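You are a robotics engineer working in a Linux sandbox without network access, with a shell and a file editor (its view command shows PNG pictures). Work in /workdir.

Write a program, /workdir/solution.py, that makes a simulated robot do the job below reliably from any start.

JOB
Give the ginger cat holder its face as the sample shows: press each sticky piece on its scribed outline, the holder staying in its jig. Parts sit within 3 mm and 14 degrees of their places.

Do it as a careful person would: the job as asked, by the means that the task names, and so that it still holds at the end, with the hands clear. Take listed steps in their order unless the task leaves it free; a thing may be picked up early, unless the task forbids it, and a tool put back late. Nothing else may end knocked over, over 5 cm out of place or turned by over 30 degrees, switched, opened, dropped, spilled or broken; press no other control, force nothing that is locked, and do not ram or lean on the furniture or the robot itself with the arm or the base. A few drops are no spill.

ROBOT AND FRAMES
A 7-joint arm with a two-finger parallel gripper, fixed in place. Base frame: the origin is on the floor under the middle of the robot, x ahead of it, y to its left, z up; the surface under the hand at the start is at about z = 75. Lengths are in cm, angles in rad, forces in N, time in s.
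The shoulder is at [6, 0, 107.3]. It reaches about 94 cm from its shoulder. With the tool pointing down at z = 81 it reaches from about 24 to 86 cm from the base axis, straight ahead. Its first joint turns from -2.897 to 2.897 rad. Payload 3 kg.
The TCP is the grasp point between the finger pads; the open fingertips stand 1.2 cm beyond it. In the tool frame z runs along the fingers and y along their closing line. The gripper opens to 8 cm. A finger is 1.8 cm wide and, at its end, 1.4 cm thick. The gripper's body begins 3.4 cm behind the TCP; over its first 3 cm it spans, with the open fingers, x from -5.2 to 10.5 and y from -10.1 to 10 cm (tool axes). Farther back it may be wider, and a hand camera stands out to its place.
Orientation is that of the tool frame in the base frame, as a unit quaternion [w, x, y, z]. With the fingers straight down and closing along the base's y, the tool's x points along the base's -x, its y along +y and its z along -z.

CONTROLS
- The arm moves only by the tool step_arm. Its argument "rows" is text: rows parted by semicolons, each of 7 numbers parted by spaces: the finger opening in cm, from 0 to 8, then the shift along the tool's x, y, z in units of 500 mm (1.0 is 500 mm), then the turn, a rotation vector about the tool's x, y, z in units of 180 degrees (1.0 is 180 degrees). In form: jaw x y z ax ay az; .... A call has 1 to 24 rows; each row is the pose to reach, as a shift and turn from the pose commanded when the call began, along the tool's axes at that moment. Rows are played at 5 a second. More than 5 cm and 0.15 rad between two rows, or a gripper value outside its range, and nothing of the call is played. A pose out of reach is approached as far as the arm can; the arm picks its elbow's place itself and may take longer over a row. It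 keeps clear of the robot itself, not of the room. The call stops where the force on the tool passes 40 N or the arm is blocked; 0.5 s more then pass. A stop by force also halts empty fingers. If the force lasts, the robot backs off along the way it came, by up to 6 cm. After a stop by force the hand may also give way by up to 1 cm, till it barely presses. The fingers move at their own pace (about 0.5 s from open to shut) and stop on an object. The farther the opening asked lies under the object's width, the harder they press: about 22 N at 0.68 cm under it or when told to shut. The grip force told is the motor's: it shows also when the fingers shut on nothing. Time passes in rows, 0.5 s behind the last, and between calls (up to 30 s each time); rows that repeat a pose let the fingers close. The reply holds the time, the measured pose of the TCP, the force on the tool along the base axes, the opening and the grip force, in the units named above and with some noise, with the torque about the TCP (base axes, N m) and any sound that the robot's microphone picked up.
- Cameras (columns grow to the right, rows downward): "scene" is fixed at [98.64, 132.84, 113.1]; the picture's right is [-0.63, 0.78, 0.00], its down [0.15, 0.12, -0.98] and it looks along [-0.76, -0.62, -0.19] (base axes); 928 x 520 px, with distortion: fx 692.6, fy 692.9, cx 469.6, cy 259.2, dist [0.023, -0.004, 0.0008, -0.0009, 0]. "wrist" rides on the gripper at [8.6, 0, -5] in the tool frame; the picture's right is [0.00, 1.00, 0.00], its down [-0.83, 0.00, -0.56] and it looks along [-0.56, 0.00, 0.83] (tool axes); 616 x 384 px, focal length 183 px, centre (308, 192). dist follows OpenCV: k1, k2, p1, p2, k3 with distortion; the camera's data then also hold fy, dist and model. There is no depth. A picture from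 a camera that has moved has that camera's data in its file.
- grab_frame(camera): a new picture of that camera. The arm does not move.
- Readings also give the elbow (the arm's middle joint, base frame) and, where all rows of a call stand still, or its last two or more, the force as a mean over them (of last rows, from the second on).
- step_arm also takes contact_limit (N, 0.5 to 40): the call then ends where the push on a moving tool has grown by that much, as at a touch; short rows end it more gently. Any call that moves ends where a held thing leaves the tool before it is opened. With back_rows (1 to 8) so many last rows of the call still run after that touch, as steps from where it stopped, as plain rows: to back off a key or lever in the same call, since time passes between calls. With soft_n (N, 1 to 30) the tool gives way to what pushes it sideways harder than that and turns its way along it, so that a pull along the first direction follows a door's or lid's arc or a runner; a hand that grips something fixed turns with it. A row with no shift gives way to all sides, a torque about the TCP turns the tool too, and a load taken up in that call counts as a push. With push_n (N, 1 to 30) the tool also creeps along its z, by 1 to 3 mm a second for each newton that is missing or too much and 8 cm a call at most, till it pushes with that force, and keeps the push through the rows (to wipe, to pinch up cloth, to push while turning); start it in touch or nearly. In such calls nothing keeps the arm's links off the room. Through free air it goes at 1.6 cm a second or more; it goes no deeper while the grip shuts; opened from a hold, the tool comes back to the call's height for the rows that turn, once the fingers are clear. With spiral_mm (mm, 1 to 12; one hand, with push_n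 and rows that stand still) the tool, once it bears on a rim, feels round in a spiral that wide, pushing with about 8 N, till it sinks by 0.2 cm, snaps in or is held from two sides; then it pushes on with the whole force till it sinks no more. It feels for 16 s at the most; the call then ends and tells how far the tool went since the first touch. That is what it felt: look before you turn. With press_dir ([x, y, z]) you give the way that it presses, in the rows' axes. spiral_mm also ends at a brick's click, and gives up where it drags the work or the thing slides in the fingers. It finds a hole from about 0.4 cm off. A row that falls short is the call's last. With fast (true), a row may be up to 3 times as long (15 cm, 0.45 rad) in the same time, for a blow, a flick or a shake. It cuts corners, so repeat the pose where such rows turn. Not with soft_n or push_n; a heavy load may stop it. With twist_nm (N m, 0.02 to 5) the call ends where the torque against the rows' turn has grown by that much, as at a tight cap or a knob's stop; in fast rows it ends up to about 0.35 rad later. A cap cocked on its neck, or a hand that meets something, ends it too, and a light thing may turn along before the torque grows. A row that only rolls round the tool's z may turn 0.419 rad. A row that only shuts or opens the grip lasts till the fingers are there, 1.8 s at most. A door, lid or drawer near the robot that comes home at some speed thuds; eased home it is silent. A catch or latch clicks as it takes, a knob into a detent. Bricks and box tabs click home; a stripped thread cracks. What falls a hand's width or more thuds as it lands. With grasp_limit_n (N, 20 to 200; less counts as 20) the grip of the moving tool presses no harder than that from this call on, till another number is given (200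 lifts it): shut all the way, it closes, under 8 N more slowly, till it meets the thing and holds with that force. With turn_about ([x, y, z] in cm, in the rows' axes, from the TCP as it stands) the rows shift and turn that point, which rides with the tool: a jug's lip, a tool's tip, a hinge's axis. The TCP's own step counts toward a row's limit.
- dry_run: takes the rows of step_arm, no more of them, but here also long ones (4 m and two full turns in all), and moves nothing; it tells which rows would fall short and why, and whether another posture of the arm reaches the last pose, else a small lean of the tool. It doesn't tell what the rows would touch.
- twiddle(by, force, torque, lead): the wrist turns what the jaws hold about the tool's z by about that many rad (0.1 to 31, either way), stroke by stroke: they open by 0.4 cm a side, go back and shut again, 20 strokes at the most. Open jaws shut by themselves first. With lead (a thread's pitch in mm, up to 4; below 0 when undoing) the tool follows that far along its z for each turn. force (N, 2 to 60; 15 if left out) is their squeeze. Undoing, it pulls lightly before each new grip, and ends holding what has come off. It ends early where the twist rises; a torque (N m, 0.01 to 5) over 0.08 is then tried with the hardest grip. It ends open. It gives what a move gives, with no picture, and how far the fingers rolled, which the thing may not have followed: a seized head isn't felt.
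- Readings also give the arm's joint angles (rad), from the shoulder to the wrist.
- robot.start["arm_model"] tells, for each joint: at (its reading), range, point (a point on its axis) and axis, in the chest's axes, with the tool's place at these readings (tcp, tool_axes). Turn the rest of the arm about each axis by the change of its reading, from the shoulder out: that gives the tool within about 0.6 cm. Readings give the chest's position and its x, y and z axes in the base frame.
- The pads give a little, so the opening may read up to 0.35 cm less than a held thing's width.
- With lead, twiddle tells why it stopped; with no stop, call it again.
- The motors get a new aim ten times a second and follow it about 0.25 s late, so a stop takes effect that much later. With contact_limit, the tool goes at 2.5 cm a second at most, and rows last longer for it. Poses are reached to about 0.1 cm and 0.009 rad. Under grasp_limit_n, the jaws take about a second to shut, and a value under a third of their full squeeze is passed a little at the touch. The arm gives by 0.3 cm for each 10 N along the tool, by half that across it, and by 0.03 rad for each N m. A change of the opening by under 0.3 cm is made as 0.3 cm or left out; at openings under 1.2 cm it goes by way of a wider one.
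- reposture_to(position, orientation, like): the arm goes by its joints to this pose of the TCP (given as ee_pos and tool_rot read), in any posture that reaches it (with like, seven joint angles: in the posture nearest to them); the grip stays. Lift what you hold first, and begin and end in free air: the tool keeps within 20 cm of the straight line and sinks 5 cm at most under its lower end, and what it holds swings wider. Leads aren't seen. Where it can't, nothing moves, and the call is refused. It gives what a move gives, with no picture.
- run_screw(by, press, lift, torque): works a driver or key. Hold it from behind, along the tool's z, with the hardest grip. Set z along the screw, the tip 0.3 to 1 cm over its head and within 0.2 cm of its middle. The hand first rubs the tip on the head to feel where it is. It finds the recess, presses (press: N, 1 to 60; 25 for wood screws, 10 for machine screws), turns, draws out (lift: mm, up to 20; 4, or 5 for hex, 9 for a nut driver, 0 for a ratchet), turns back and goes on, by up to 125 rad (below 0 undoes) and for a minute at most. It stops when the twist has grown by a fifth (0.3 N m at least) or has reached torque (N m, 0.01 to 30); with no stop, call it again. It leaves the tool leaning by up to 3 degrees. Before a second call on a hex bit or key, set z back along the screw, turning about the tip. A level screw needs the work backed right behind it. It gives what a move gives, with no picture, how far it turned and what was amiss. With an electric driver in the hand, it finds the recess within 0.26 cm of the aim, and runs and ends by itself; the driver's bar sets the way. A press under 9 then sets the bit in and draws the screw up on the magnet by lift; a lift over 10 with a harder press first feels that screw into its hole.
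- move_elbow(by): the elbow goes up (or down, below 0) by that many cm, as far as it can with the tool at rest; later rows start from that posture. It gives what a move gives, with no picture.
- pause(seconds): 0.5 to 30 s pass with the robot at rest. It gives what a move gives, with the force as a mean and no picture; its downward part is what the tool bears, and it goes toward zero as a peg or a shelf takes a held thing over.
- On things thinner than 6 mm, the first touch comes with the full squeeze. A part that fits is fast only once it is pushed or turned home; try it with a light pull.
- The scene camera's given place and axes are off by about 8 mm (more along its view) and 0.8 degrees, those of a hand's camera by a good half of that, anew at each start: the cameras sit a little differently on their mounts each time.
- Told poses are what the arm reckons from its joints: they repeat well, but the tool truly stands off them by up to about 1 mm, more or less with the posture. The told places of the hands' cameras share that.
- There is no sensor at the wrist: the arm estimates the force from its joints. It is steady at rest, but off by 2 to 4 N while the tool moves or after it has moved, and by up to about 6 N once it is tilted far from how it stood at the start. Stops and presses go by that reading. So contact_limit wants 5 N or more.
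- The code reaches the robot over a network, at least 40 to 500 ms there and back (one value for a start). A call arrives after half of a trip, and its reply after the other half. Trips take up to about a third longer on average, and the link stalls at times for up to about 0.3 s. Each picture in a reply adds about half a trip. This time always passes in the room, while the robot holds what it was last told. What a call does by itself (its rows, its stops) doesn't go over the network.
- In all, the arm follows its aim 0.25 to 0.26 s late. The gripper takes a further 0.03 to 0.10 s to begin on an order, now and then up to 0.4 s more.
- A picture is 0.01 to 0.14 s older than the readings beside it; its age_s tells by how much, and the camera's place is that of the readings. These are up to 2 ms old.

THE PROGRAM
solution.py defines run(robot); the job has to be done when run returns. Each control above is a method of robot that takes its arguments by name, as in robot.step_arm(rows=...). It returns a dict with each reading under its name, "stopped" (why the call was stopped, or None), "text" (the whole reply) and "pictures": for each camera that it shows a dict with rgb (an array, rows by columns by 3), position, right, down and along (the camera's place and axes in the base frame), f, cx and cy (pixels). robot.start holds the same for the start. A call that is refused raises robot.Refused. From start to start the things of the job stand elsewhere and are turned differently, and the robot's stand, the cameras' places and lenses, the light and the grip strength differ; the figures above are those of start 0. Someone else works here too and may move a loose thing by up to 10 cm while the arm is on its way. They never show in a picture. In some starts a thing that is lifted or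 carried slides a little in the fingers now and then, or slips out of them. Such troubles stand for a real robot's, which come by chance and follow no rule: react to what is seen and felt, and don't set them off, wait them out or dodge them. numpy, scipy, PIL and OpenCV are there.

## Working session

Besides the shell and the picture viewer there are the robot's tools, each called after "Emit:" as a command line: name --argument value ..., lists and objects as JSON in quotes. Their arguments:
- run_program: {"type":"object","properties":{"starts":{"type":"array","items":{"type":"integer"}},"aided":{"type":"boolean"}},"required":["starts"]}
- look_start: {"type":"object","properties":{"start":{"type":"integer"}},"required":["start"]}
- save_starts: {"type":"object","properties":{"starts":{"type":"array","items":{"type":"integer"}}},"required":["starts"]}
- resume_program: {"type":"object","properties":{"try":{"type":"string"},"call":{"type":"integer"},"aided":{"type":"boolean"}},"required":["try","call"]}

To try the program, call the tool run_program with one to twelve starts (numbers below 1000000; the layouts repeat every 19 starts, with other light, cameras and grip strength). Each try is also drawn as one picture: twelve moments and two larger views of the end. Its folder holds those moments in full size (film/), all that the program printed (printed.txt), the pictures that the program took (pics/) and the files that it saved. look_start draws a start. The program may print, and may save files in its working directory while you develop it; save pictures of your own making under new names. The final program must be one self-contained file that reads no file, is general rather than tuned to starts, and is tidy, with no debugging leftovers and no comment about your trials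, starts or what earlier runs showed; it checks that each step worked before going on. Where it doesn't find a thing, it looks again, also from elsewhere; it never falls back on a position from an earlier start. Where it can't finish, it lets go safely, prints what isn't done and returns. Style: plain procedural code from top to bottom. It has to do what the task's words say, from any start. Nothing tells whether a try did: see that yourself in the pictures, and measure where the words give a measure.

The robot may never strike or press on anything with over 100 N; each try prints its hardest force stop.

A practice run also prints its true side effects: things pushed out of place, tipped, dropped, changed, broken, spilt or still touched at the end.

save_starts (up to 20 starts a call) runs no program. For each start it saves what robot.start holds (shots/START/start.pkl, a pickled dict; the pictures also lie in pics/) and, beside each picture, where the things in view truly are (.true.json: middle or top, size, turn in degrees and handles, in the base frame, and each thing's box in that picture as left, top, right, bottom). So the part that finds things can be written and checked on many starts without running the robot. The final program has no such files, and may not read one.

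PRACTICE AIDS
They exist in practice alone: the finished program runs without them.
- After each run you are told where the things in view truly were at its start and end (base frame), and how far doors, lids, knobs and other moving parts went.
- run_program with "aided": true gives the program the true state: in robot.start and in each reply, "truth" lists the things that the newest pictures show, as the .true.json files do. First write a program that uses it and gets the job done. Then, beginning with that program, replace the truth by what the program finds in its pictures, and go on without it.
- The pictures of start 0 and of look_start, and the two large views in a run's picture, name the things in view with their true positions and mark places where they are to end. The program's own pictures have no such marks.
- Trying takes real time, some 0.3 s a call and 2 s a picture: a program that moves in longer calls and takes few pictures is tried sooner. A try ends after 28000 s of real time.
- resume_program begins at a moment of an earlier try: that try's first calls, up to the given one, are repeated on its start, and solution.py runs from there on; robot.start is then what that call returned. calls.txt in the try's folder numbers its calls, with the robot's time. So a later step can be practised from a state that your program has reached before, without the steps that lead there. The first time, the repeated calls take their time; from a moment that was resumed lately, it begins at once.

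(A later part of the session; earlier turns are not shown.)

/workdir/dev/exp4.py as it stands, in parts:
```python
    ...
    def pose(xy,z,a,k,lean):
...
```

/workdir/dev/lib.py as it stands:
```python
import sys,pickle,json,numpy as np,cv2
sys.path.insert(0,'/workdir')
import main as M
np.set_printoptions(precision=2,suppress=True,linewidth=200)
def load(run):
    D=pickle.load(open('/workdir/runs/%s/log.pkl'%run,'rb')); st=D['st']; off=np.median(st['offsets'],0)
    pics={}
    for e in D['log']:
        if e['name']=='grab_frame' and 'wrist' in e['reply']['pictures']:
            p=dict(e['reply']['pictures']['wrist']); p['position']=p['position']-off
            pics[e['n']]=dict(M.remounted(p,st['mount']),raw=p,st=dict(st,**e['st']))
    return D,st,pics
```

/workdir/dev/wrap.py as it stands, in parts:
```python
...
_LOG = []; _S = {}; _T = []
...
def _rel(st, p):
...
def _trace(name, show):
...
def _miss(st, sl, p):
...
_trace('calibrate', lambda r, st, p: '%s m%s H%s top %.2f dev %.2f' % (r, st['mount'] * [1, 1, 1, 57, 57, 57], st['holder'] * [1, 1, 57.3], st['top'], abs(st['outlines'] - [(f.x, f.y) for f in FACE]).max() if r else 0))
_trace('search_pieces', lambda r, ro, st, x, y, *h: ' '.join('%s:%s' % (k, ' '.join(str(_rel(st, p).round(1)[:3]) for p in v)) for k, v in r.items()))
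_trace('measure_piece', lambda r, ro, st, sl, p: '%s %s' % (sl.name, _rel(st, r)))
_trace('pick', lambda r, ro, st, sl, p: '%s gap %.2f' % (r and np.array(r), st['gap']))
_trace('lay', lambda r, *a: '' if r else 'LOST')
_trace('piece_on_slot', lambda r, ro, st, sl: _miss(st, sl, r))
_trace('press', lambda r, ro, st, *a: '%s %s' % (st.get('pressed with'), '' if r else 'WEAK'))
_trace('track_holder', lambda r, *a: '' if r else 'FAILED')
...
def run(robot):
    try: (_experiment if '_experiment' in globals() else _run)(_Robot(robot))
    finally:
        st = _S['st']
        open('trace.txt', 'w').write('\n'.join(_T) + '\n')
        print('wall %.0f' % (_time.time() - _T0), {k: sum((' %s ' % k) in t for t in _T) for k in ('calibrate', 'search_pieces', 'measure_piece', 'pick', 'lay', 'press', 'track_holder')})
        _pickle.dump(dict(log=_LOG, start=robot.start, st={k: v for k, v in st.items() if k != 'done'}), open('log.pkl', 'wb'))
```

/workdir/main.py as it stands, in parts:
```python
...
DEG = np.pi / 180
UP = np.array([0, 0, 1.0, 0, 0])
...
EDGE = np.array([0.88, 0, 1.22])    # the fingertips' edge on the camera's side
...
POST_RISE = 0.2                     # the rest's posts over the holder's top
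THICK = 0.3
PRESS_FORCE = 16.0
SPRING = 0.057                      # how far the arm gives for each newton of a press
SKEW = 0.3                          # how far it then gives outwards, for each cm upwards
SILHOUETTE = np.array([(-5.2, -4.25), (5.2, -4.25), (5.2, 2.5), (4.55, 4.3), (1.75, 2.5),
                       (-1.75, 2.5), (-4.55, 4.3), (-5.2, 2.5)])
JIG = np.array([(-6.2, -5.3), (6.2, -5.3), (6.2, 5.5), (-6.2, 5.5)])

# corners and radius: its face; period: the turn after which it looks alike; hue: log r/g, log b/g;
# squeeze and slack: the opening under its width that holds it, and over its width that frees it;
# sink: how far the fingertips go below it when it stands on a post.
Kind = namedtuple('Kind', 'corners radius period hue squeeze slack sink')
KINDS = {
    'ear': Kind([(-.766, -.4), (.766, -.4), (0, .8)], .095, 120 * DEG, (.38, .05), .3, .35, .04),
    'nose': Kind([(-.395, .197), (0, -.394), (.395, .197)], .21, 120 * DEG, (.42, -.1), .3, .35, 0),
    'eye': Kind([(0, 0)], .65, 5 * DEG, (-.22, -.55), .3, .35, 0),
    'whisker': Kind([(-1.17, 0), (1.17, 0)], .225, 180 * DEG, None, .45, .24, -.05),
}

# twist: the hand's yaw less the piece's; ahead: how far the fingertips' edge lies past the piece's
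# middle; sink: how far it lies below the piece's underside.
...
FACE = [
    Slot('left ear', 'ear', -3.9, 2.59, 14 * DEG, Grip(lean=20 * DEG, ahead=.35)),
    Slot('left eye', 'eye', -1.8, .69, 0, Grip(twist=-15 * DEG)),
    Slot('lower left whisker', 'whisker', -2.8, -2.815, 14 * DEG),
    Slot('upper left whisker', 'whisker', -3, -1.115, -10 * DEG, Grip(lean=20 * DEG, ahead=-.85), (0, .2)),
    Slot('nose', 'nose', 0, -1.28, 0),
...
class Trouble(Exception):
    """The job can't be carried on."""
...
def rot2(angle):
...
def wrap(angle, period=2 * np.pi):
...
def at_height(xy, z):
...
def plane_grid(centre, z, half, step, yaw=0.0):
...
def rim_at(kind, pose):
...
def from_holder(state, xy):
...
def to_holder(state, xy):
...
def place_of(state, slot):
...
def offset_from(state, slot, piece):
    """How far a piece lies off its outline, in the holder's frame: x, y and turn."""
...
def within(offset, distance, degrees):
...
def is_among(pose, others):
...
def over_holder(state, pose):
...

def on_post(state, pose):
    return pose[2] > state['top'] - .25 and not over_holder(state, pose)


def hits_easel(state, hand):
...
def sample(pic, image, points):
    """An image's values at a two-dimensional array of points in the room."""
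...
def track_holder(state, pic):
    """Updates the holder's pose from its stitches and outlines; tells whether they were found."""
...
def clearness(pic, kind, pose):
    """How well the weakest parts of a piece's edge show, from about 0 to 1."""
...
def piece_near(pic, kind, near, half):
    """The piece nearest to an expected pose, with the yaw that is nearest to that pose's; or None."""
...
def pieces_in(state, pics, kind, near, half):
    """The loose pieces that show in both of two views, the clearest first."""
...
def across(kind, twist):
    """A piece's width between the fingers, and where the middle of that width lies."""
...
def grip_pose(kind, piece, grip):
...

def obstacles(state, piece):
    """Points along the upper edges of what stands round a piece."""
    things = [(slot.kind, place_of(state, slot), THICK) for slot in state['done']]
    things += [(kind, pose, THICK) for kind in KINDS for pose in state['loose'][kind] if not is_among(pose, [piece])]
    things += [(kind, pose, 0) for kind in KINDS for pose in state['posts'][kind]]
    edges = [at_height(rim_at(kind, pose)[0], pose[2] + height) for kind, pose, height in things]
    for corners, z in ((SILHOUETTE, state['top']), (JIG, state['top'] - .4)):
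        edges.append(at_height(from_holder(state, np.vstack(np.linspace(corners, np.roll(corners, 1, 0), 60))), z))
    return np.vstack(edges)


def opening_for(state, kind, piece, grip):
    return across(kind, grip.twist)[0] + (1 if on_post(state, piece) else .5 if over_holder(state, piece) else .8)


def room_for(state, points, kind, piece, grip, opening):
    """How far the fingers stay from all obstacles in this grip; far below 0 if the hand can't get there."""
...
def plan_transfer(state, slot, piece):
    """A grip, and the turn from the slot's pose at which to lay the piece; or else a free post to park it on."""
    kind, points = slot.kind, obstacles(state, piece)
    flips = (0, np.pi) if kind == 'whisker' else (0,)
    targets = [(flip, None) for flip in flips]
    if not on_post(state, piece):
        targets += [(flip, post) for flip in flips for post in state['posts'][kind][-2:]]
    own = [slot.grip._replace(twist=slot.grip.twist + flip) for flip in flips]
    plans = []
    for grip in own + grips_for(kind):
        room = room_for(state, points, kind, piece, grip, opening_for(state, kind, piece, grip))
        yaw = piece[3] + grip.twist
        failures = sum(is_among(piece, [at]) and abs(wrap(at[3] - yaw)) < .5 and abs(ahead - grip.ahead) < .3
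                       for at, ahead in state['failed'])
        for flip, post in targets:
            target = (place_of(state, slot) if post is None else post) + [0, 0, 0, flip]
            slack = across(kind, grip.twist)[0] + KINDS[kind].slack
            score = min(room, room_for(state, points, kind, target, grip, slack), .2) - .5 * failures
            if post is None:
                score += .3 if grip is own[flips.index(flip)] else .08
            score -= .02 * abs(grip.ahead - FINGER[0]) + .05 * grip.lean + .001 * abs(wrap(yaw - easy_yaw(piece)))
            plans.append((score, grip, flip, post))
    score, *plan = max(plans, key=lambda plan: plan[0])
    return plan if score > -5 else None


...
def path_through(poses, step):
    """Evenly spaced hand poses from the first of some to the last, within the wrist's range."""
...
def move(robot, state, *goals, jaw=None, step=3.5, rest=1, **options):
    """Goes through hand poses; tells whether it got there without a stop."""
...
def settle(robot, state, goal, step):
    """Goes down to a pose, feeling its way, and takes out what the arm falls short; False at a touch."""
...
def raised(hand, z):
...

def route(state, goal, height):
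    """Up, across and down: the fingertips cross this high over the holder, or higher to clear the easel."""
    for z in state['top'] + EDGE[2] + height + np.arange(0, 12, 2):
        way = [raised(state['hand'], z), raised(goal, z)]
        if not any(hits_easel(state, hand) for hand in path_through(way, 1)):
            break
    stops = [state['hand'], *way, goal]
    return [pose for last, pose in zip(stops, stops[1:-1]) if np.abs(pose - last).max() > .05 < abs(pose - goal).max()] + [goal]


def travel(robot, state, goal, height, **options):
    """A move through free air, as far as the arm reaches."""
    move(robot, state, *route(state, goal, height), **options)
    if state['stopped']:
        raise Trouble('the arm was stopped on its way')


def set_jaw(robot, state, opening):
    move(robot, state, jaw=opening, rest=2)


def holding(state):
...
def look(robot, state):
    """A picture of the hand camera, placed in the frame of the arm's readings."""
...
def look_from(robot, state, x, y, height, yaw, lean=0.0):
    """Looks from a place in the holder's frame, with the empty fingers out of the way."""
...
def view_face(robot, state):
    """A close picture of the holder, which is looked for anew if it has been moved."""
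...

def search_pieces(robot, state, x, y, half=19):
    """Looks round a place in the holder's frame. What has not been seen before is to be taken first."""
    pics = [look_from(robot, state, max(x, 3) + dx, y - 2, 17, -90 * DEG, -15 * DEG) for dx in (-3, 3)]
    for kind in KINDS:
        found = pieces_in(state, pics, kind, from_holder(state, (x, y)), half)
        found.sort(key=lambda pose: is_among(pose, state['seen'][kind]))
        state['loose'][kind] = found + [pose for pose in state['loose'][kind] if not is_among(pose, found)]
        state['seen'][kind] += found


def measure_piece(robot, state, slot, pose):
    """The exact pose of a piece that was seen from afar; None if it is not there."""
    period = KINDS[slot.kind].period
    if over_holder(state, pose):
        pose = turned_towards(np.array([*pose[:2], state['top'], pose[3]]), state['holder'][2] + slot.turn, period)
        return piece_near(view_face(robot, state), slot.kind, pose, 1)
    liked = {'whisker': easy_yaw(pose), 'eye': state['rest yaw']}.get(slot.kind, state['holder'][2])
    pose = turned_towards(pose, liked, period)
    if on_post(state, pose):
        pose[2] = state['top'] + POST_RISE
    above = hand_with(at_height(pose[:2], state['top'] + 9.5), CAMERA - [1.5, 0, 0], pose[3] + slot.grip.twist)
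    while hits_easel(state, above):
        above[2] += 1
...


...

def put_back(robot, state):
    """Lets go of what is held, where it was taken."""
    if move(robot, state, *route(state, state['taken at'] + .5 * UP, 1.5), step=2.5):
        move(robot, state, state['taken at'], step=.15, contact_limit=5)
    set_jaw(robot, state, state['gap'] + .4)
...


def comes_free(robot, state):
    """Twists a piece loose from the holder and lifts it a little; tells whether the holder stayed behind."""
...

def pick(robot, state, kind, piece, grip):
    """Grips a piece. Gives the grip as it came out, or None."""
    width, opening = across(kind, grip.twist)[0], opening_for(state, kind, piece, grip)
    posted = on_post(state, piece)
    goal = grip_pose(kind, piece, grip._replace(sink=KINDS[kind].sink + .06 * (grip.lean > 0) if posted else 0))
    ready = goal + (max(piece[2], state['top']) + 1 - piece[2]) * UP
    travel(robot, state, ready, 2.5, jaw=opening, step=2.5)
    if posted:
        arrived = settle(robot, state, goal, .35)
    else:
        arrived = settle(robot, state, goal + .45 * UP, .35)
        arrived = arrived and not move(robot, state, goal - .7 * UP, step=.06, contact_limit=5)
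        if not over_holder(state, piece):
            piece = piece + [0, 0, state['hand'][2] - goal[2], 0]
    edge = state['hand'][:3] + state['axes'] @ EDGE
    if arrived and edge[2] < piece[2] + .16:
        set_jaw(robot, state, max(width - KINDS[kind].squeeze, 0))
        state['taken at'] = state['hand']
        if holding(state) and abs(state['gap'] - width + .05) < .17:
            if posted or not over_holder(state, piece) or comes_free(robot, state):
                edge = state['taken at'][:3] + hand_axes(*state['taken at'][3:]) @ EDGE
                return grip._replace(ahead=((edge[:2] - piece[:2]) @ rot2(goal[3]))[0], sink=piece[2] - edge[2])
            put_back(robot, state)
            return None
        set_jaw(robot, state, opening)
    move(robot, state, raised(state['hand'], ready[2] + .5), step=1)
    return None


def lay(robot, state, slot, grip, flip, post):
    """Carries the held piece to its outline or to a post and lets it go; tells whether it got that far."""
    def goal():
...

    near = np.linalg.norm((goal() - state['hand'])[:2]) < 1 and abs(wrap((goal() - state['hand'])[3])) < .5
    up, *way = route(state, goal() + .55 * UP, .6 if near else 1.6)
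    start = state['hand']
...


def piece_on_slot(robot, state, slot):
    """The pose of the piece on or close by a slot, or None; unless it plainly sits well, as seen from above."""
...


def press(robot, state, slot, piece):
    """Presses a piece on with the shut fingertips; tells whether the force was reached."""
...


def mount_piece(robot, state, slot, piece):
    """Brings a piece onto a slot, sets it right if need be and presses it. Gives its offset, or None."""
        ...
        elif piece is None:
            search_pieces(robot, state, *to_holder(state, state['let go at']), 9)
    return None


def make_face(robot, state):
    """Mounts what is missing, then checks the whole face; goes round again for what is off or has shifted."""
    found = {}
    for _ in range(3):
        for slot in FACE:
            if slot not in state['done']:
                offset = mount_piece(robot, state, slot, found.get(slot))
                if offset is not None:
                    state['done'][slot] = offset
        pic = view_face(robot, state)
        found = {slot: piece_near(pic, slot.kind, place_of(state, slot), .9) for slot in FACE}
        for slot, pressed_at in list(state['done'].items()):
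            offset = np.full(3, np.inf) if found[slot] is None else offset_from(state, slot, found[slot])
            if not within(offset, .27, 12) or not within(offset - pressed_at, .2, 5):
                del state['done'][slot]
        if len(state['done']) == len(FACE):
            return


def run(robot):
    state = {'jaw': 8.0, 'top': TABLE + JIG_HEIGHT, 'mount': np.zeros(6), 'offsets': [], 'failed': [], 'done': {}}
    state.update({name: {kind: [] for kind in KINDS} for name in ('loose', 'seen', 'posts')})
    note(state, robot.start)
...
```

```bash
cd /workdir; python - <<'EOF'
s=open('main.py').read()
def rep(a,b):
    global s
    assert s.count(a)==1,(s.count(a),a)
    s=s.replace(a,b)
def between(a,b,new):
    global s
    i=s.index(a); j=s.index(b,i) if b else len(s)
    s=s[:i]+new+s[j:]
between("def obstacles(","def opening_for",'''def obstacles(state, piece):
    """Points along the upper edges of what stands round a piece."""
    things = [(slot.kind, place_of(state, slot) + [*rot2(state['holder'][2]) @ offset[:2], 0, offset[2]], THICK)
              for slot, offset in state['done'].items()]
    things += [(kind, pose, THICK) for kind in KINDS for pose in state['loose'][kind] if not is_among(pose, [piece])]
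    things += [(kind, pose, 0) for kind in KINDS for pose in state['posts'][kind]]
    edges = [at_height(rim_at(kind, pose)[0], pose[2] + height) for kind, pose, height in things]
    for corners, z in ((SILHOUETTE, state['top']), (JIG, state['top'] - .4)):
        edges.append(at_height(from_holder(state, np.vstack(np.linspace(corners, np.roll(corners, 1, 0), 60))), z))
    return np.vstack(edges)


''')
rep("""            score = min(room, room_for(state, points, kind, target, grip, slack), .2) - .5 * failures
            if post is None:
""","""            least = min(room, room_for(state, points, kind, target, grip, slack), .2)
            score = least - (least < .02) - .5 * failures
            if post is None:
""")
between("def route(","def set_jaw",'''def route(state, goal, height):
    """Up, across and down: the fingertips cross this high over the holder, or higher to clear the easel."""
    for z in state['top'] + EDGE[2] + height + np.arange(0, 12, 2):
        up, over = raised(state['hand'], z), raised(goal, z)
        if not any(hits_easel(state, hand) for hand in path_through([up, over], 1)):
            break
    return [pose for pose, end in ((up, state['hand']), (over, goal)) if pose[2] > end[2] + .05] + [goal]


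def travel(robot, state, goal, height, **options):
    """A move through free air, as far as the arm reaches."""
    if state['hand'][2] < state['top'] + 2.2:
        move(robot, state, raised(state['hand'], state['top'] + 2.6), step=1)
    move(robot, state, *route(state, goal, height), **options)
    if state['stopped']:
        raise Trouble('the arm was stopped on its way')


''')
between("def search_pieces","def measure_piece",'''def search_pieces(robot, state, x, y, half=19):
    """Looks round a place in the holder's frame. A piece that has strayed there is to be taken first."""
    pics = [look_from(robot, state, max(x, 3) + dx, y - 2, 17, -90 * DEG, -15 * DEG) for dx in (-3, 3)]
    for kind in KINDS:
        found = pieces_in(state, pics, kind, from_holder(state, (x, y)), half)
        found.sort(key=lambda pose: not over_holder(state, pose))
        loose = [pose for pose in found if not is_among(pose, state['seen'][kind])][:1] + state['loose'][kind]
        state['loose'][kind] = loose + [pose for pose in found if not is_among(pose, loose)]
        state['seen'][kind] += found


''')
rep('''def put_back(robot, state):
    """Lets go of what is held, where it was taken."""
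    if move(robot, state, *route(state, state['taken at'] + .5 * UP, 1.5), step=2.5):
''','''def put_back(robot, state, height=CARRY):
    """Lets go of what is held, where it was taken."""
    if move(robot, state, *route(state, state['taken at'] + .5 * UP, height), step=2.5):
''')
rep("""THICK = 0.3
""","""THICK = 0.3
CARRY = 1.6                         # the height over the holder at which pieces are carried
""")
rep(".6 if near else 1.6)",".6 if near else CARRY)")
between("def pick(","def lay(",'''def pick(robot, state, kind, piece, grip):
    """Grips a piece; unless it is on a post, the fingertips feel for the ground. Gives the grip made, or None."""
    width, opening = across(kind, grip.twist)[0], opening_for(state, kind, piece, grip)
    posted, known = on_post(state, piece), over_holder(state, piece)
    goal = grip_pose(kind, piece, grip._replace(sink=KINDS[kind].sink + .06 * (grip.lean > 0) if posted else 0))
    ready = goal + (max(piece[2], state['top']) + 1 - piece[2]) * UP
    travel(robot, state, ready, 2.5, jaw=opening, step=2.5)
    if posted:
        arrived = settle(robot, state, goal, .35)
    else:
        arrived = (settle(robot, state, goal + (.45 if known else .8) * UP, .35)
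                   and not move(robot, state, goal - .7 * UP, step=.06, contact_limit=5)
                   and state['hand'][2] - goal[2] < (.16 if known else .5))
    if arrived:
        edge = state['hand'][:3] + state['axes'] @ EDGE
        made = grip._replace(ahead=((edge[:2] - piece[:2]) @ rot2(goal[3]))[0],
                             sink=piece[2] - edge[2] if posted or known else 0)
        state['taken at'] = state['hand']
        set_jaw(robot, state, max(width - KINDS[kind].squeeze, 0))
        if holding(state) and abs(state['gap'] - width + .05) < .17:
            if posted or np.abs(to_holder(state, piece)).max() > 6.5 or comes_free(robot, state):
                return made
            put_back(robot, state, 0)
            return None
        set_jaw(robot, state, opening)
    move(robot, state, raised(state['hand'], ready[2] + .5), step=1)
    return None


''')
between("def piece_on_slot","def press(",'''def piece_from_above(robot, state, slot):
    pic = view_face(robot, state)
    return piece_near(pic, slot.kind, place_of(state, slot), .9)


def piece_on_slot(robot, state, slot):
    """The pose of the piece on or close by a slot, or None. If in doubt, it is looked at from above."""
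    pic = look(robot, state)
    piece = piece_near(pic, slot.kind, place_of(state, slot), .9) if track_holder(state, pic) else None
    if piece is not None and within(offset_from(state, slot, piece), .16, 6):
        return piece
    return piece_from_above(robot, state, slot)


''')
between("def make_face","def run(",'''def make_face(robot, state):
    """Mounts what is missing, then checks the whole face; goes round again for what is off or has shifted."""
    for again in (False, True, True):
        for slot in FACE:
            if slot not in state['done']:
                offset = mount_piece(robot, state, slot, piece_from_above(robot, state, slot) if again else None)
                if offset is not None:
                    state['done'][slot] = offset
        pic = view_face(robot, state)
        for slot, pressed_at in list(state['done'].items()):
            piece = piece_near(pic, slot.kind, place_of(state, slot), .9)
            offset = np.full(3, np.inf) if piece is None else offset_from(state, slot, piece)
            if not within(offset, .27, 12) or not within(offset - pressed_at, .2, 5):
                del state['done'][slot]
        if len(state['done']) == len(FACE):
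            return


''')
open('main.py','w').write(s)
EOF
cat > dev/t12.py <<'EOF'
from lib import *
import time
from main import *
def mk(hy=0,H=(7.2,60.9)):
    st=dict(holder=np.array([*H,hy]),top=76.22,outlines=np.array([(s.x,s.y) for s in FACE]),failed=[],done={})
    st.update({n:{k:[] for k in KINDS} for n in('loose','seen','posts')})
    L=dict(ear=[(19.1,3.1),(14.3,2.7)],nose=[(15.8,7.8)],eye=[(12.2,7.4),(19.4,7.9)],whisker=[(12.9,-2.8),(16.5,-2.5),(20.1,-2.2),(23.7,-2)])
    for k in L: st['loose'][k]=[np.array([*from_holder(st,xy),76.42,hy+(-85 if k=='whisker' else 5)*DEG]) for xy in L[k]]
    return st
if __name__=='__main__':
  rng=np.random.default_rng(0)
  st=mk()
  for sl in FACE:
    p=st['loose'][sl.kind].pop(0); t=time.time()
    g,flip,post=plan_transfer(st,sl,p); pts=obstacles(st,p); w=across(sl.kind,g.twist)[0]
    print(sl.name,np.array(g)*[57.3,57.3,1,1],flip,post is not None,'room lay %.2f regrip %.2f'%(room_for(st,pts,sl.kind,place_of(st,sl)+[0,0,0,flip],g,w+KINDS[sl.kind].slack),room_for(st,pts,sl.kind,place_of(st,sl)+[0,0,0,flip],g,w+.5)),'%.2fs'%(time.time()-t))
    st['posts'][sl.kind].append(p); res=[]
    for _ in range(40):
        f=rng.uniform(.05,1); q=p+(place_of(st,sl)-p)*f; q[:2]+=rng.normal(0,.3,2); q[3]+=rng.normal(0,.15); x,y=to_holder(st,q)
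        q[2]=76.22 if over_holder(st,q) else 75.8 if abs(x)<6.2 and abs(y)<5.4 else 75.6 if x>10.2 else 75
        e=rim_at(sl.kind,q)[0]; pts=obstacles(st,q); hi=pts[pts[:,2]>q[2]+.15]
        if len(hi) and np.linalg.norm(e[:,None]-hi[None,:,:2],axis=2).min()<.06: res.append('x'); continue
        pl=plan_transfer(st,sl,q)
        if not pl: res.append('N'); continue
        g,flip,post=pl; r=room_for(st,pts,sl.kind,q,g,opening_for(st,sl.kind,q,g))
        res.append('!' if r<.02 else 's' if post is not None else 'o' if abs(g.ahead-sl.grip.ahead)+abs(g.lean-sl.grip.lean)<.01 else 'd')
        if r<.02: res[-1]+='(%.1f,%.1f)'%(x,y)
    print('    ',''.join(sorted(res)))
    st['done'][sl]=np.zeros(3)
EOF
cd dev; python t12.py
```

```text
left ear [ 0.   20.    0.35  0.  ] 0 False room lay 1.00 regrip 1.00 0.01s
     !(7.3,3.1)oooooooooooooosssssssssssssxxxxxxxxxxxx
left eye [-15.     0.     0.88   0.  ] 0 False room lay 0.68 regrip 0.68 0.02s
     ddddddoooooooooooooooooooooooooooooxxxxx
lower left whisker [0.   0.   0.88 0.  ] 0 False room lay 0.79 regrip 0.69 0.01s
     !(11.2,-3.0)!(11.9,-3.1)!(7.6,-3.6)ddddddoooooooooooooooooooooooooooooxx
upper left whisker [ 0.   20.   -0.85  0.  ] 0 False room lay 0.13 regrip 0.05 0.01s
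     !(13.6,-2.5)!(14.0,-2.6)!(14.8,-3.1)!(15.1,-2.1)!(7.3,-2.2)!(7.4,-1.5)!(7.7,-2.2)ooooooooosssssssssssssssxxxxxxxxx
nose [0.   0.   0.88 0.  ] 0 False room lay 0.27 regrip 0.27 0.01s
     !(12.7,6.2)dddoooooooooooooooooooooooooossssssxxxx
right ear [0.   0.   0.88 0.  ] 0 False room lay 1.00 regrip 1.00 0.01s
     !(7.3,2.4)dooooooooooooooooooooooooooooooxxxxxxxx
right eye [15.    0.    0.88  0.  ] 0 False room lay 0.68 regrip 0.68 0.03s
     ddddoooooooooooosssssssssssssssxxxxxxxxx
lower right whisker [0.   0.   0.88 0.  ] 0 False room lay 0.79 regrip 0.70 0.01s
     !(14.3,-2.3)!(15.4,-2.1)!(18.4,-2.2)!(18.5,-2.8)!(19.3,-1.9)ddddddddooooooooxxxxxxxxxxxxxxxxxxx
upper right whisker [ 0.    0.   -0.85  0.  ] 0 False room lay 0.18 regrip 0.10 0.01s
     !(14.1,-1.2)!(14.7,-1.6)!(14.7,-2.3)!(17.7,-1.8)!(18.0,-1.7)!(18.1,-1.8)!(19.5,-1.8)!(21.4,-1.7)!(21.9,-1.7)!(22.7,-1.8)ddooooooooooooooosxxxxxxxxxxxx
```

```bash
cd /workdir; cat > dev/t13.py <<'EOF'
from lib import *
D,st,P=load('015_start6')
ims=[]
for n,z in ((166,76.4),(149,76.4)):
    p=P[n]; s=p['st']
    g=M.plane_grid(M.from_holder(s,(18,1)),z,9,.025,s['holder'][2])
    ims.append(M.sample(p,p['rgb'],g)[::-1,:,::-1])
cv2.imwrite('/tmp/a.png',np.hstack(ims))
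EOF
cd dev; python t13.py
```

```text
(no output)
```

View /tmp/a.png

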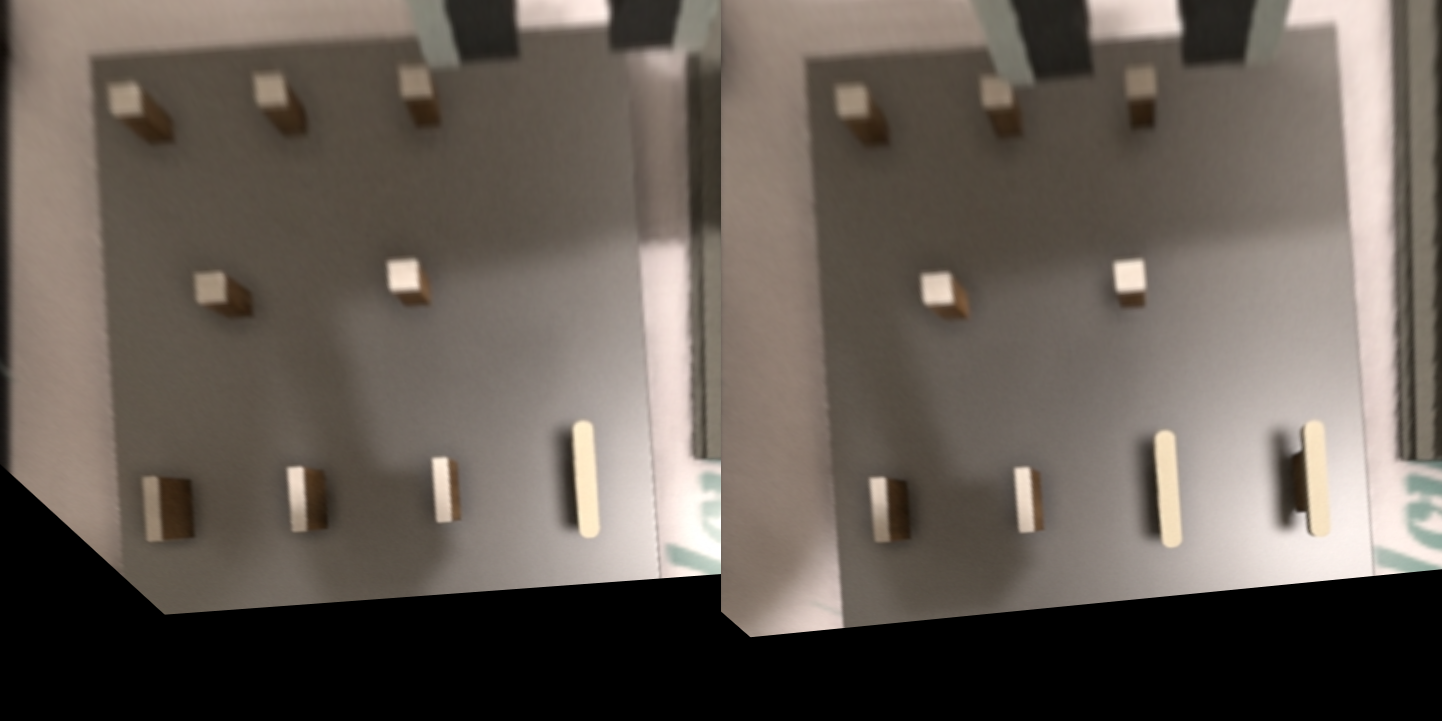

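```bash
cd /workdir; python - <<'EOF'
s=open('main.py').read()
def rep(a,b):
    global s
    assert s.count(a)==1,(s.count(a),a)
    s=s.replace(a,b)
def between(a,b,new):
    global s
    i=s.index(a); j=s.index(b,i) if b else len(s)
    s=s[:i]+new+s[j:]
rep("JIG = np.array([(-6.2, -5.3), (6.2, -5.3), (6.2, 5.5), (-6.2, 5.5)])\n","SQUARE = np.array([(-1, -1), (1, -1), (1, 1), (-1, 1)])\nJIG = SQUARE * (6.2, 5.4) + (0, .1)\n")
between("# corners and radius:","# twist: the hand",'''# corners and radius: its face; period: the turn after which it looks alike; hue: log r/g, log b/g;
# squeeze and slack: the opening under its width that holds it, and over its width that frees it;
# post: the half sizes of the post it stands on; sink: how far the fingertips go below it there.
Kind = namedtuple('Kind', 'corners radius period hue squeeze slack post sink')
KINDS = {
    'ear': Kind([(-.766, -.4), (.766, -.4), (0, .8)], .095, 120 * DEG, (.38, .05), .3, .35, (.4, .4), .04),
    'nose': Kind([(-.395, .197), (0, -.394), (.395, .197)], .21, 120 * DEG, (.42, -.1), .3, .35, (.4, .4), 0),
    'eye': Kind([(0, 0)], .65, 5 * DEG, (-.22, -.55), .3, .35, (.4, .4), 0),
    'whisker': Kind([(-1.17, 0), (1.17, 0)], .225, 180 * DEG, None, .45, .24, (.8, .2), -.05),
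}

''')
between("def obstacles(","def opening_for",'''def obstacles(state, piece):
    """Points along the upper edges of what stands round a piece."""
    pieces = [(slot.kind, place_of(state, slot) + [*rot2(state['holder'][2]) @ offset[:2], 0, offset[2]])
              for slot, offset in state['done'].items()]
    pieces += [(kind, pose) for kind in KINDS for pose in state['loose'][kind] if not is_among(pose, [piece])]
    blocks = [(from_holder(state, SILHOUETTE), state['top']), (from_holder(state, JIG), state['top'] - .4)]
    blocks += [(SQUARE * KINDS[kind].post @ rot2(post[3]).T + post[:2], post[2])
               for kind in KINDS for post in state['posts'][kind]]
    return np.vstack([at_height(rim_at(kind, pose)[0], pose[2] + THICK) for kind, pose in pieces] +
                     [at_height(np.vstack(np.linspace(xy, np.roll(xy, 1, 0), 60)), z) for xy, z in blocks])


''')
rep('''def on_post(state, pose):
    return pose[2] > state['top'] - .25 and not over_holder(state, pose)
''','''def over_jig(state, pose):
    return np.abs(to_holder(state, pose)).max() < 7


def on_post(state, pose):
    return pose[2] > state['top'] - .25 and not over_jig(state, pose)
''')
rep("if posted or np.abs(to_holder(state, piece)).max() > 6.5 or comes_free(robot, state):","if not over_jig(state, piece) or comes_free(robot, state):")
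open('main.py','w').write(s)

s=open('dev/wrap.py').read()
rep("_trace('search_pieces', lambda r, ro, st, x, y, *h: ' '.join('%s:%s' % (k, ' '.join(str(_rel(st, p).round(1)[:3]) for p in v)) for k, v in r.items()))",
    "_trace('search_pieces', lambda r, ro, st, x, y, *h: '(%.0f %.0f) ' % (x, y) + ' '.join('%s:%s' % (k, ' '.join(str(_rel(st, p).round(1)[:3]) for p in v)) for k, v in st['loose'].items()))")
rep("_trace('pick', lambda r, ro, st, sl, p: '%s gap %.2f' % (r and np.array(r), st['gap']))",
    "_trace('pick', lambda r, ro, st, *a: '%s gap %.2f' % (r and np.array(r) * [57.3, 57.3, 1, 1], st['gap']))\n_trace('plan_transfer', lambda r, st, sl, p: '' if r and r[2] is None and r[0][1:] == sl.grip[1:] and on_post(st, p) else str(r and (np.array(r[0]) * [57.3, 57.3, 1, 1], r[1], r[2] is not None)))\n_trace('comes_free', lambda r, *a: '' if r else 'STUCK')\n_trace('put_back', lambda r, *a: 'PUT BACK')\n_trace('piece_from_above', lambda r, ro, st, sl: _miss(st, sl, r))")
rep("'%s %s' % (st.get('pressed with'), '' if r else 'WEAK')","'%s %s' % (np.array(_LOG[-2]['reply'].get('mean force', [0, 0, 0])) - _LOG[-4]['reply'].get('mean force', [0, 0, 0]), '' if r else 'WEAK')")
rep("_pickle.dump(dict(log=_LOG, start=robot.start, st={k: v for k, v in st.items() if k != 'done'})","_pickle.dump(dict(log=_LOG, start=robot.start, st=dict(st, done={k.name: v for k, v in st['done'].items()}))")
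rep("('calibrate', 'search_pieces', 'measure_piece', 'pick', 'lay', 'press', 'track_holder')})","('search_pieces', 'measure_piece', 'pick', 'lay', 'press', 'track_holder')})")
open('dev/wrap.py','w').write(s)
EOF
cd dev; python t12.py | grep '^  '; cat > t14.py <<'EOF'
from lib import *
import time
old=['left ear','right ear','nose','left eye','right eye','lower left whisker','lower right whisker','upper left whisker','upper right whisker']
for run in sys.argv[1:]:
    D,st,P=load(run); ks=sorted(P)
    pairs=[(a,b) for a,b in zip(ks,ks[1:]) if abs(P[a]['st']['hand'][4]+.26)<.03 and abs(P[b]['st']['hand'][4]+.26)<.03 and b==a+2]
    for a,b in pairs[:2]:
        pics=[P[a],P[b]]; s=dict(pics[0]['st'],done={}); t=time.time()
        s['outlines']=np.array([(f.x,f.y) for f in M.FACE])
        cx=(M.to_holder(s,pics[0]['position'])+M.to_holder(s,pics[1]['position']))/2+[0,2]
        o=[]
        for kind in M.KINDS:
            F=M.pieces_in(s,pics,kind,M.from_holder(s,cx),19 if a<30 else 9)
            o.append(kind+':'+' '.join('(%.1f %.1f %.2f|%.1f)'%(*M.to_holder(s,p),p[2],sum(M.clearness(q,kind,p) for q in pics)) for p in F))
        print(run,a,' '.join(o),'%.1fs'%(time.time()-t))
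EOF
python t14.py 014_start0 014_start5 015_start1 015_start2 015_start3 015_start6 015_start7 015_start8
```

```text
     !(7.3,3.1)oooooooooooooossssssssssssssxxxxxxxxxxx
     ddddoooooooooooooooooooooooooooooooxxxxx
     !(7.6,-3.6)ddddddddoooooooooooooooooooooooooooooxx
     !(7.3,-2.2)!(7.4,-1.5)!(7.7,-2.2)ooooooooossssssssssssssssssssxxxxxxxx
     ddoooooooooooooooooooooooooooosssssssxxx
     !(7.3,2.4)ddoooooooooooooooooooooooooooooooxxxxxx
     ddddddddoooooooooooooosssssssssxxxxxxxxx
     !(15.4,-2.1)!(18.5,-2.8)dddddddddddooooooooxxxxxxxxxxxxxxxxxxx
     !(14.7,-2.3)!(17.7,-1.8)!(18.0,-1.7)dddooooooooooooooooooooooooxxxxxxxxxx
014_start0 21 ear:(13.5 4.6 76.34|1.1) (18.3 4.1 76.40|1.0) nose:(15.7 9.1 76.39|1.6) eye:(19.3 8.8 76.41|1.5) (12.1 9.4 76.37|1.5) whisker:(11.3 -0.7 76.48|2.0) (14.8 -1.0 76.53|2.0) (18.4 -1.3 76.56|1.7) (22.0 -1.6 76.61|1.5) (19.2 -10.8 76.29|1.2) (20.1 -10.5 76.86|0.9) (5.9 -1.7 75.50|0.8) 1.2s
014_start0 185 ear: nose: eye: whisker:(21.8 -1.7 76.52|1.4) (5.8 -1.7 75.43|0.9) 0.6s
014_start5 21 ear:(18.6 4.4 76.49|1.3) (13.8 5.0 76.35|1.1) nose:(16.2 9.6 76.39|1.5) eye:(12.6 9.9 76.43|1.6) (19.7 9.1 76.48|1.6) whisker:(11.4 -0.2 76.43|2.0) (15.0 -0.6 76.48|2.0) (18.5 -1.0 76.54|1.7) (22.1 -1.5 76.55|1.6) 1.0s
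014_start5 33 ear:(13.8 5.1 76.33|1.0) nose:(16.2 9.6 76.37|1.5) eye:(19.8 9.1 76.42|1.6) whisker:(15.0 -0.6 76.43|2.0) (11.4 -0.1 76.38|2.0) (18.5 -1.0 76.48|1.8) (22.1 -1.4 76.51|1.6) 0.7s
015_start1 21 ear:(14.6 3.4 76.35|1.4) (19.4 3.7 76.40|1.3) nose:(16.1 8.3 76.41|1.8) eye:(12.5 8.1 76.44|1.7) (19.7 8.5 76.41|1.6) whisker:(13.1 -2.1 76.46|2.0) (16.7 -1.9 76.48|1.8) (20.3 -1.7 76.48|1.6) (23.9 -1.4 76.47|1.3) 1.1s
015_start2 21 ear:(18.9 3.7 76.46|1.3) (14.1 4.2 76.40|1.1) nose:(16.3 8.8 76.39|1.3) eye:(12.7 9.0 76.49|1.5) (19.9 8.3 76.52|1.5) whisker:(11.9 -1.1 76.49|2.0) (15.4 -1.4 76.54|2.0) (19.0 -1.7 76.58|1.6) (22.5 -2.0 76.58|1.4) 1.1s
015_start3 21 ear:(13.7 4.2 76.31|1.3) (18.5 4.1 76.47|1.2) nose:(15.5 8.9 76.48|0.9) eye:(11.9 8.9 76.37|1.3) (19.1 8.9 76.48|1.3) whisker:(12.0 -1.3 76.39|2.0) (15.6 -1.3 76.45|2.0) (19.2 -1.2 76.52|1.8) (22.8 -1.2 76.54|1.5) (5.8 0.5 75.18|1.3) (5.7 -1.7 75.15|1.3) (-0.3 3.4 75.57|1.2) (16.8 -11.0 76.23|0.8) 1.1s
015_start3 332 ear: nose: eye: whisker:(5.9 0.2 75.45|1.0) 0.6s
015_start6 21 ear:(14.3 2.8 76.26|1.3) (19.1 3.1 76.33|1.2) nose:(15.8 7.7 76.36|1.5) eye:(12.2 7.4 76.35|1.7) (19.4 8.0 76.34|1.6) whisker:(12.9 -2.8 76.40|2.0) (16.5 -2.5 76.39|1.7) (20.2 -2.3 76.33|1.5) (23.8 -2.0 76.33|1.2) (5.8 0.4 75.39|1.0) 1.0s
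015_start7 21 ear:(14.0 5.6 76.28|1.1) (18.8 4.8 76.44|0.9) nose:(16.5 10.0 76.40|1.2) eye:(12.9 10.6 76.35|1.4) (20.1 9.5 76.43|1.3) whisker:(11.5 0.5 76.38|2.0) (15.0 -0.1 76.44|2.0) (18.6 -0.6 76.48|1.6) (-0.4 3.3 75.35|1.3) (22.1 -1.1 76.53|1.3) (5.9 -1.6 75.50|1.0) 1.0s
015_start7 43 ear:(14.0 5.7 76.26|1.0) nose:(16.4 10.1 76.34|1.2) eye:(12.9 10.6 76.37|1.4) whisker:(11.4 0.5 76.39|2.0) (15.0 -0.0 76.43|2.0) (18.5 -0.6 76.50|1.6) (22.1 -1.1 76.53|1.3) (5.7 -1.7 75.18|1.1) 0.7s
015_start8 21 ear:(18.5 5.5 76.29|1.4) (13.7 5.9 76.20|1.2) nose:(15.8 10.5 76.27|1.4) eye:(12.2 10.7 76.30|1.4) (19.4 10.2 76.32|1.4) whisker:(11.5 0.5 76.39|2.0) (15.1 0.3 76.39|2.0) (18.7 0.1 76.43|1.6) (22.3 -0.2 76.45|1.3) (-0.2 3.2 75.70|0.9) 1.0s
015_start8 44 ear:(13.6 5.9 76.23|1.3) nose: eye: whisker:(11.5 0.6 76.43|2.0) (15.1 0.3 76.43|2.0) (18.7 0.1 76.46|1.6) (22.2 -0.1 76.48|1.3) 0.6s
```

```bash
cd /workdir; python - <<'EOF'
s=open('main.py').read()
def rep(a,b):
    global s
    assert s.count(a)==1,(s.count(a),a)
    s=s.replace(a,b)
def between(a,b,new):
    global s
    i=s.index(a); j=s.index(b,i) if b else len(s)
    s=s[:i]+new+s[j:]
between("def search_pieces","def measure_piece",'''def search_pieces(robot, state, x, y, half=19):
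    """Adds the pieces round a place in the holder's frame to the lists of loose ones."""
    pics = [look_from(robot, state, max(x, 3) + dx, y - 2, 17, -90 * DEG, -15 * DEG) for dx in (-3, 3)]
    for kind, loose in state['loose'].items():
        found = pieces_in(state, pics, kind, from_holder(state, (x, y)), half)
        loose += [pose for pose in sorted(found, key=lambda pose: not on_post(state, pose)) if not is_among(pose, loose)]


def search_stray(robot, state, kind):
    """Looks for a piece that was lost on the way, and lists it as the next one to take."""
    known = list(state['loose'][kind])
    search_pieces(robot, state, *to_holder(state, state['let go at']), 9)
    new = sorted(state['loose'][kind][len(known):], key=lambda pose: (not over_holder(state, pose), over_jig(state, pose)))
    state['loose'][kind] = new[:1] + known + new[1:]


''')
rep("            search_pieces(robot, state, *to_holder(state, state['let go at']), 9)\n    return None","            search_stray(robot, state, slot.kind)\n    return None")
rep("for name in ('loose', 'seen', 'posts')","for name in ('loose', 'posts')")
open('main.py','w').write(s)
EOF
python -m pyflakes main.py 2>/dev/null; cat main.py dev/wrap.py > solution.py; python -c "import solution"
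```

```text
(no output)
```

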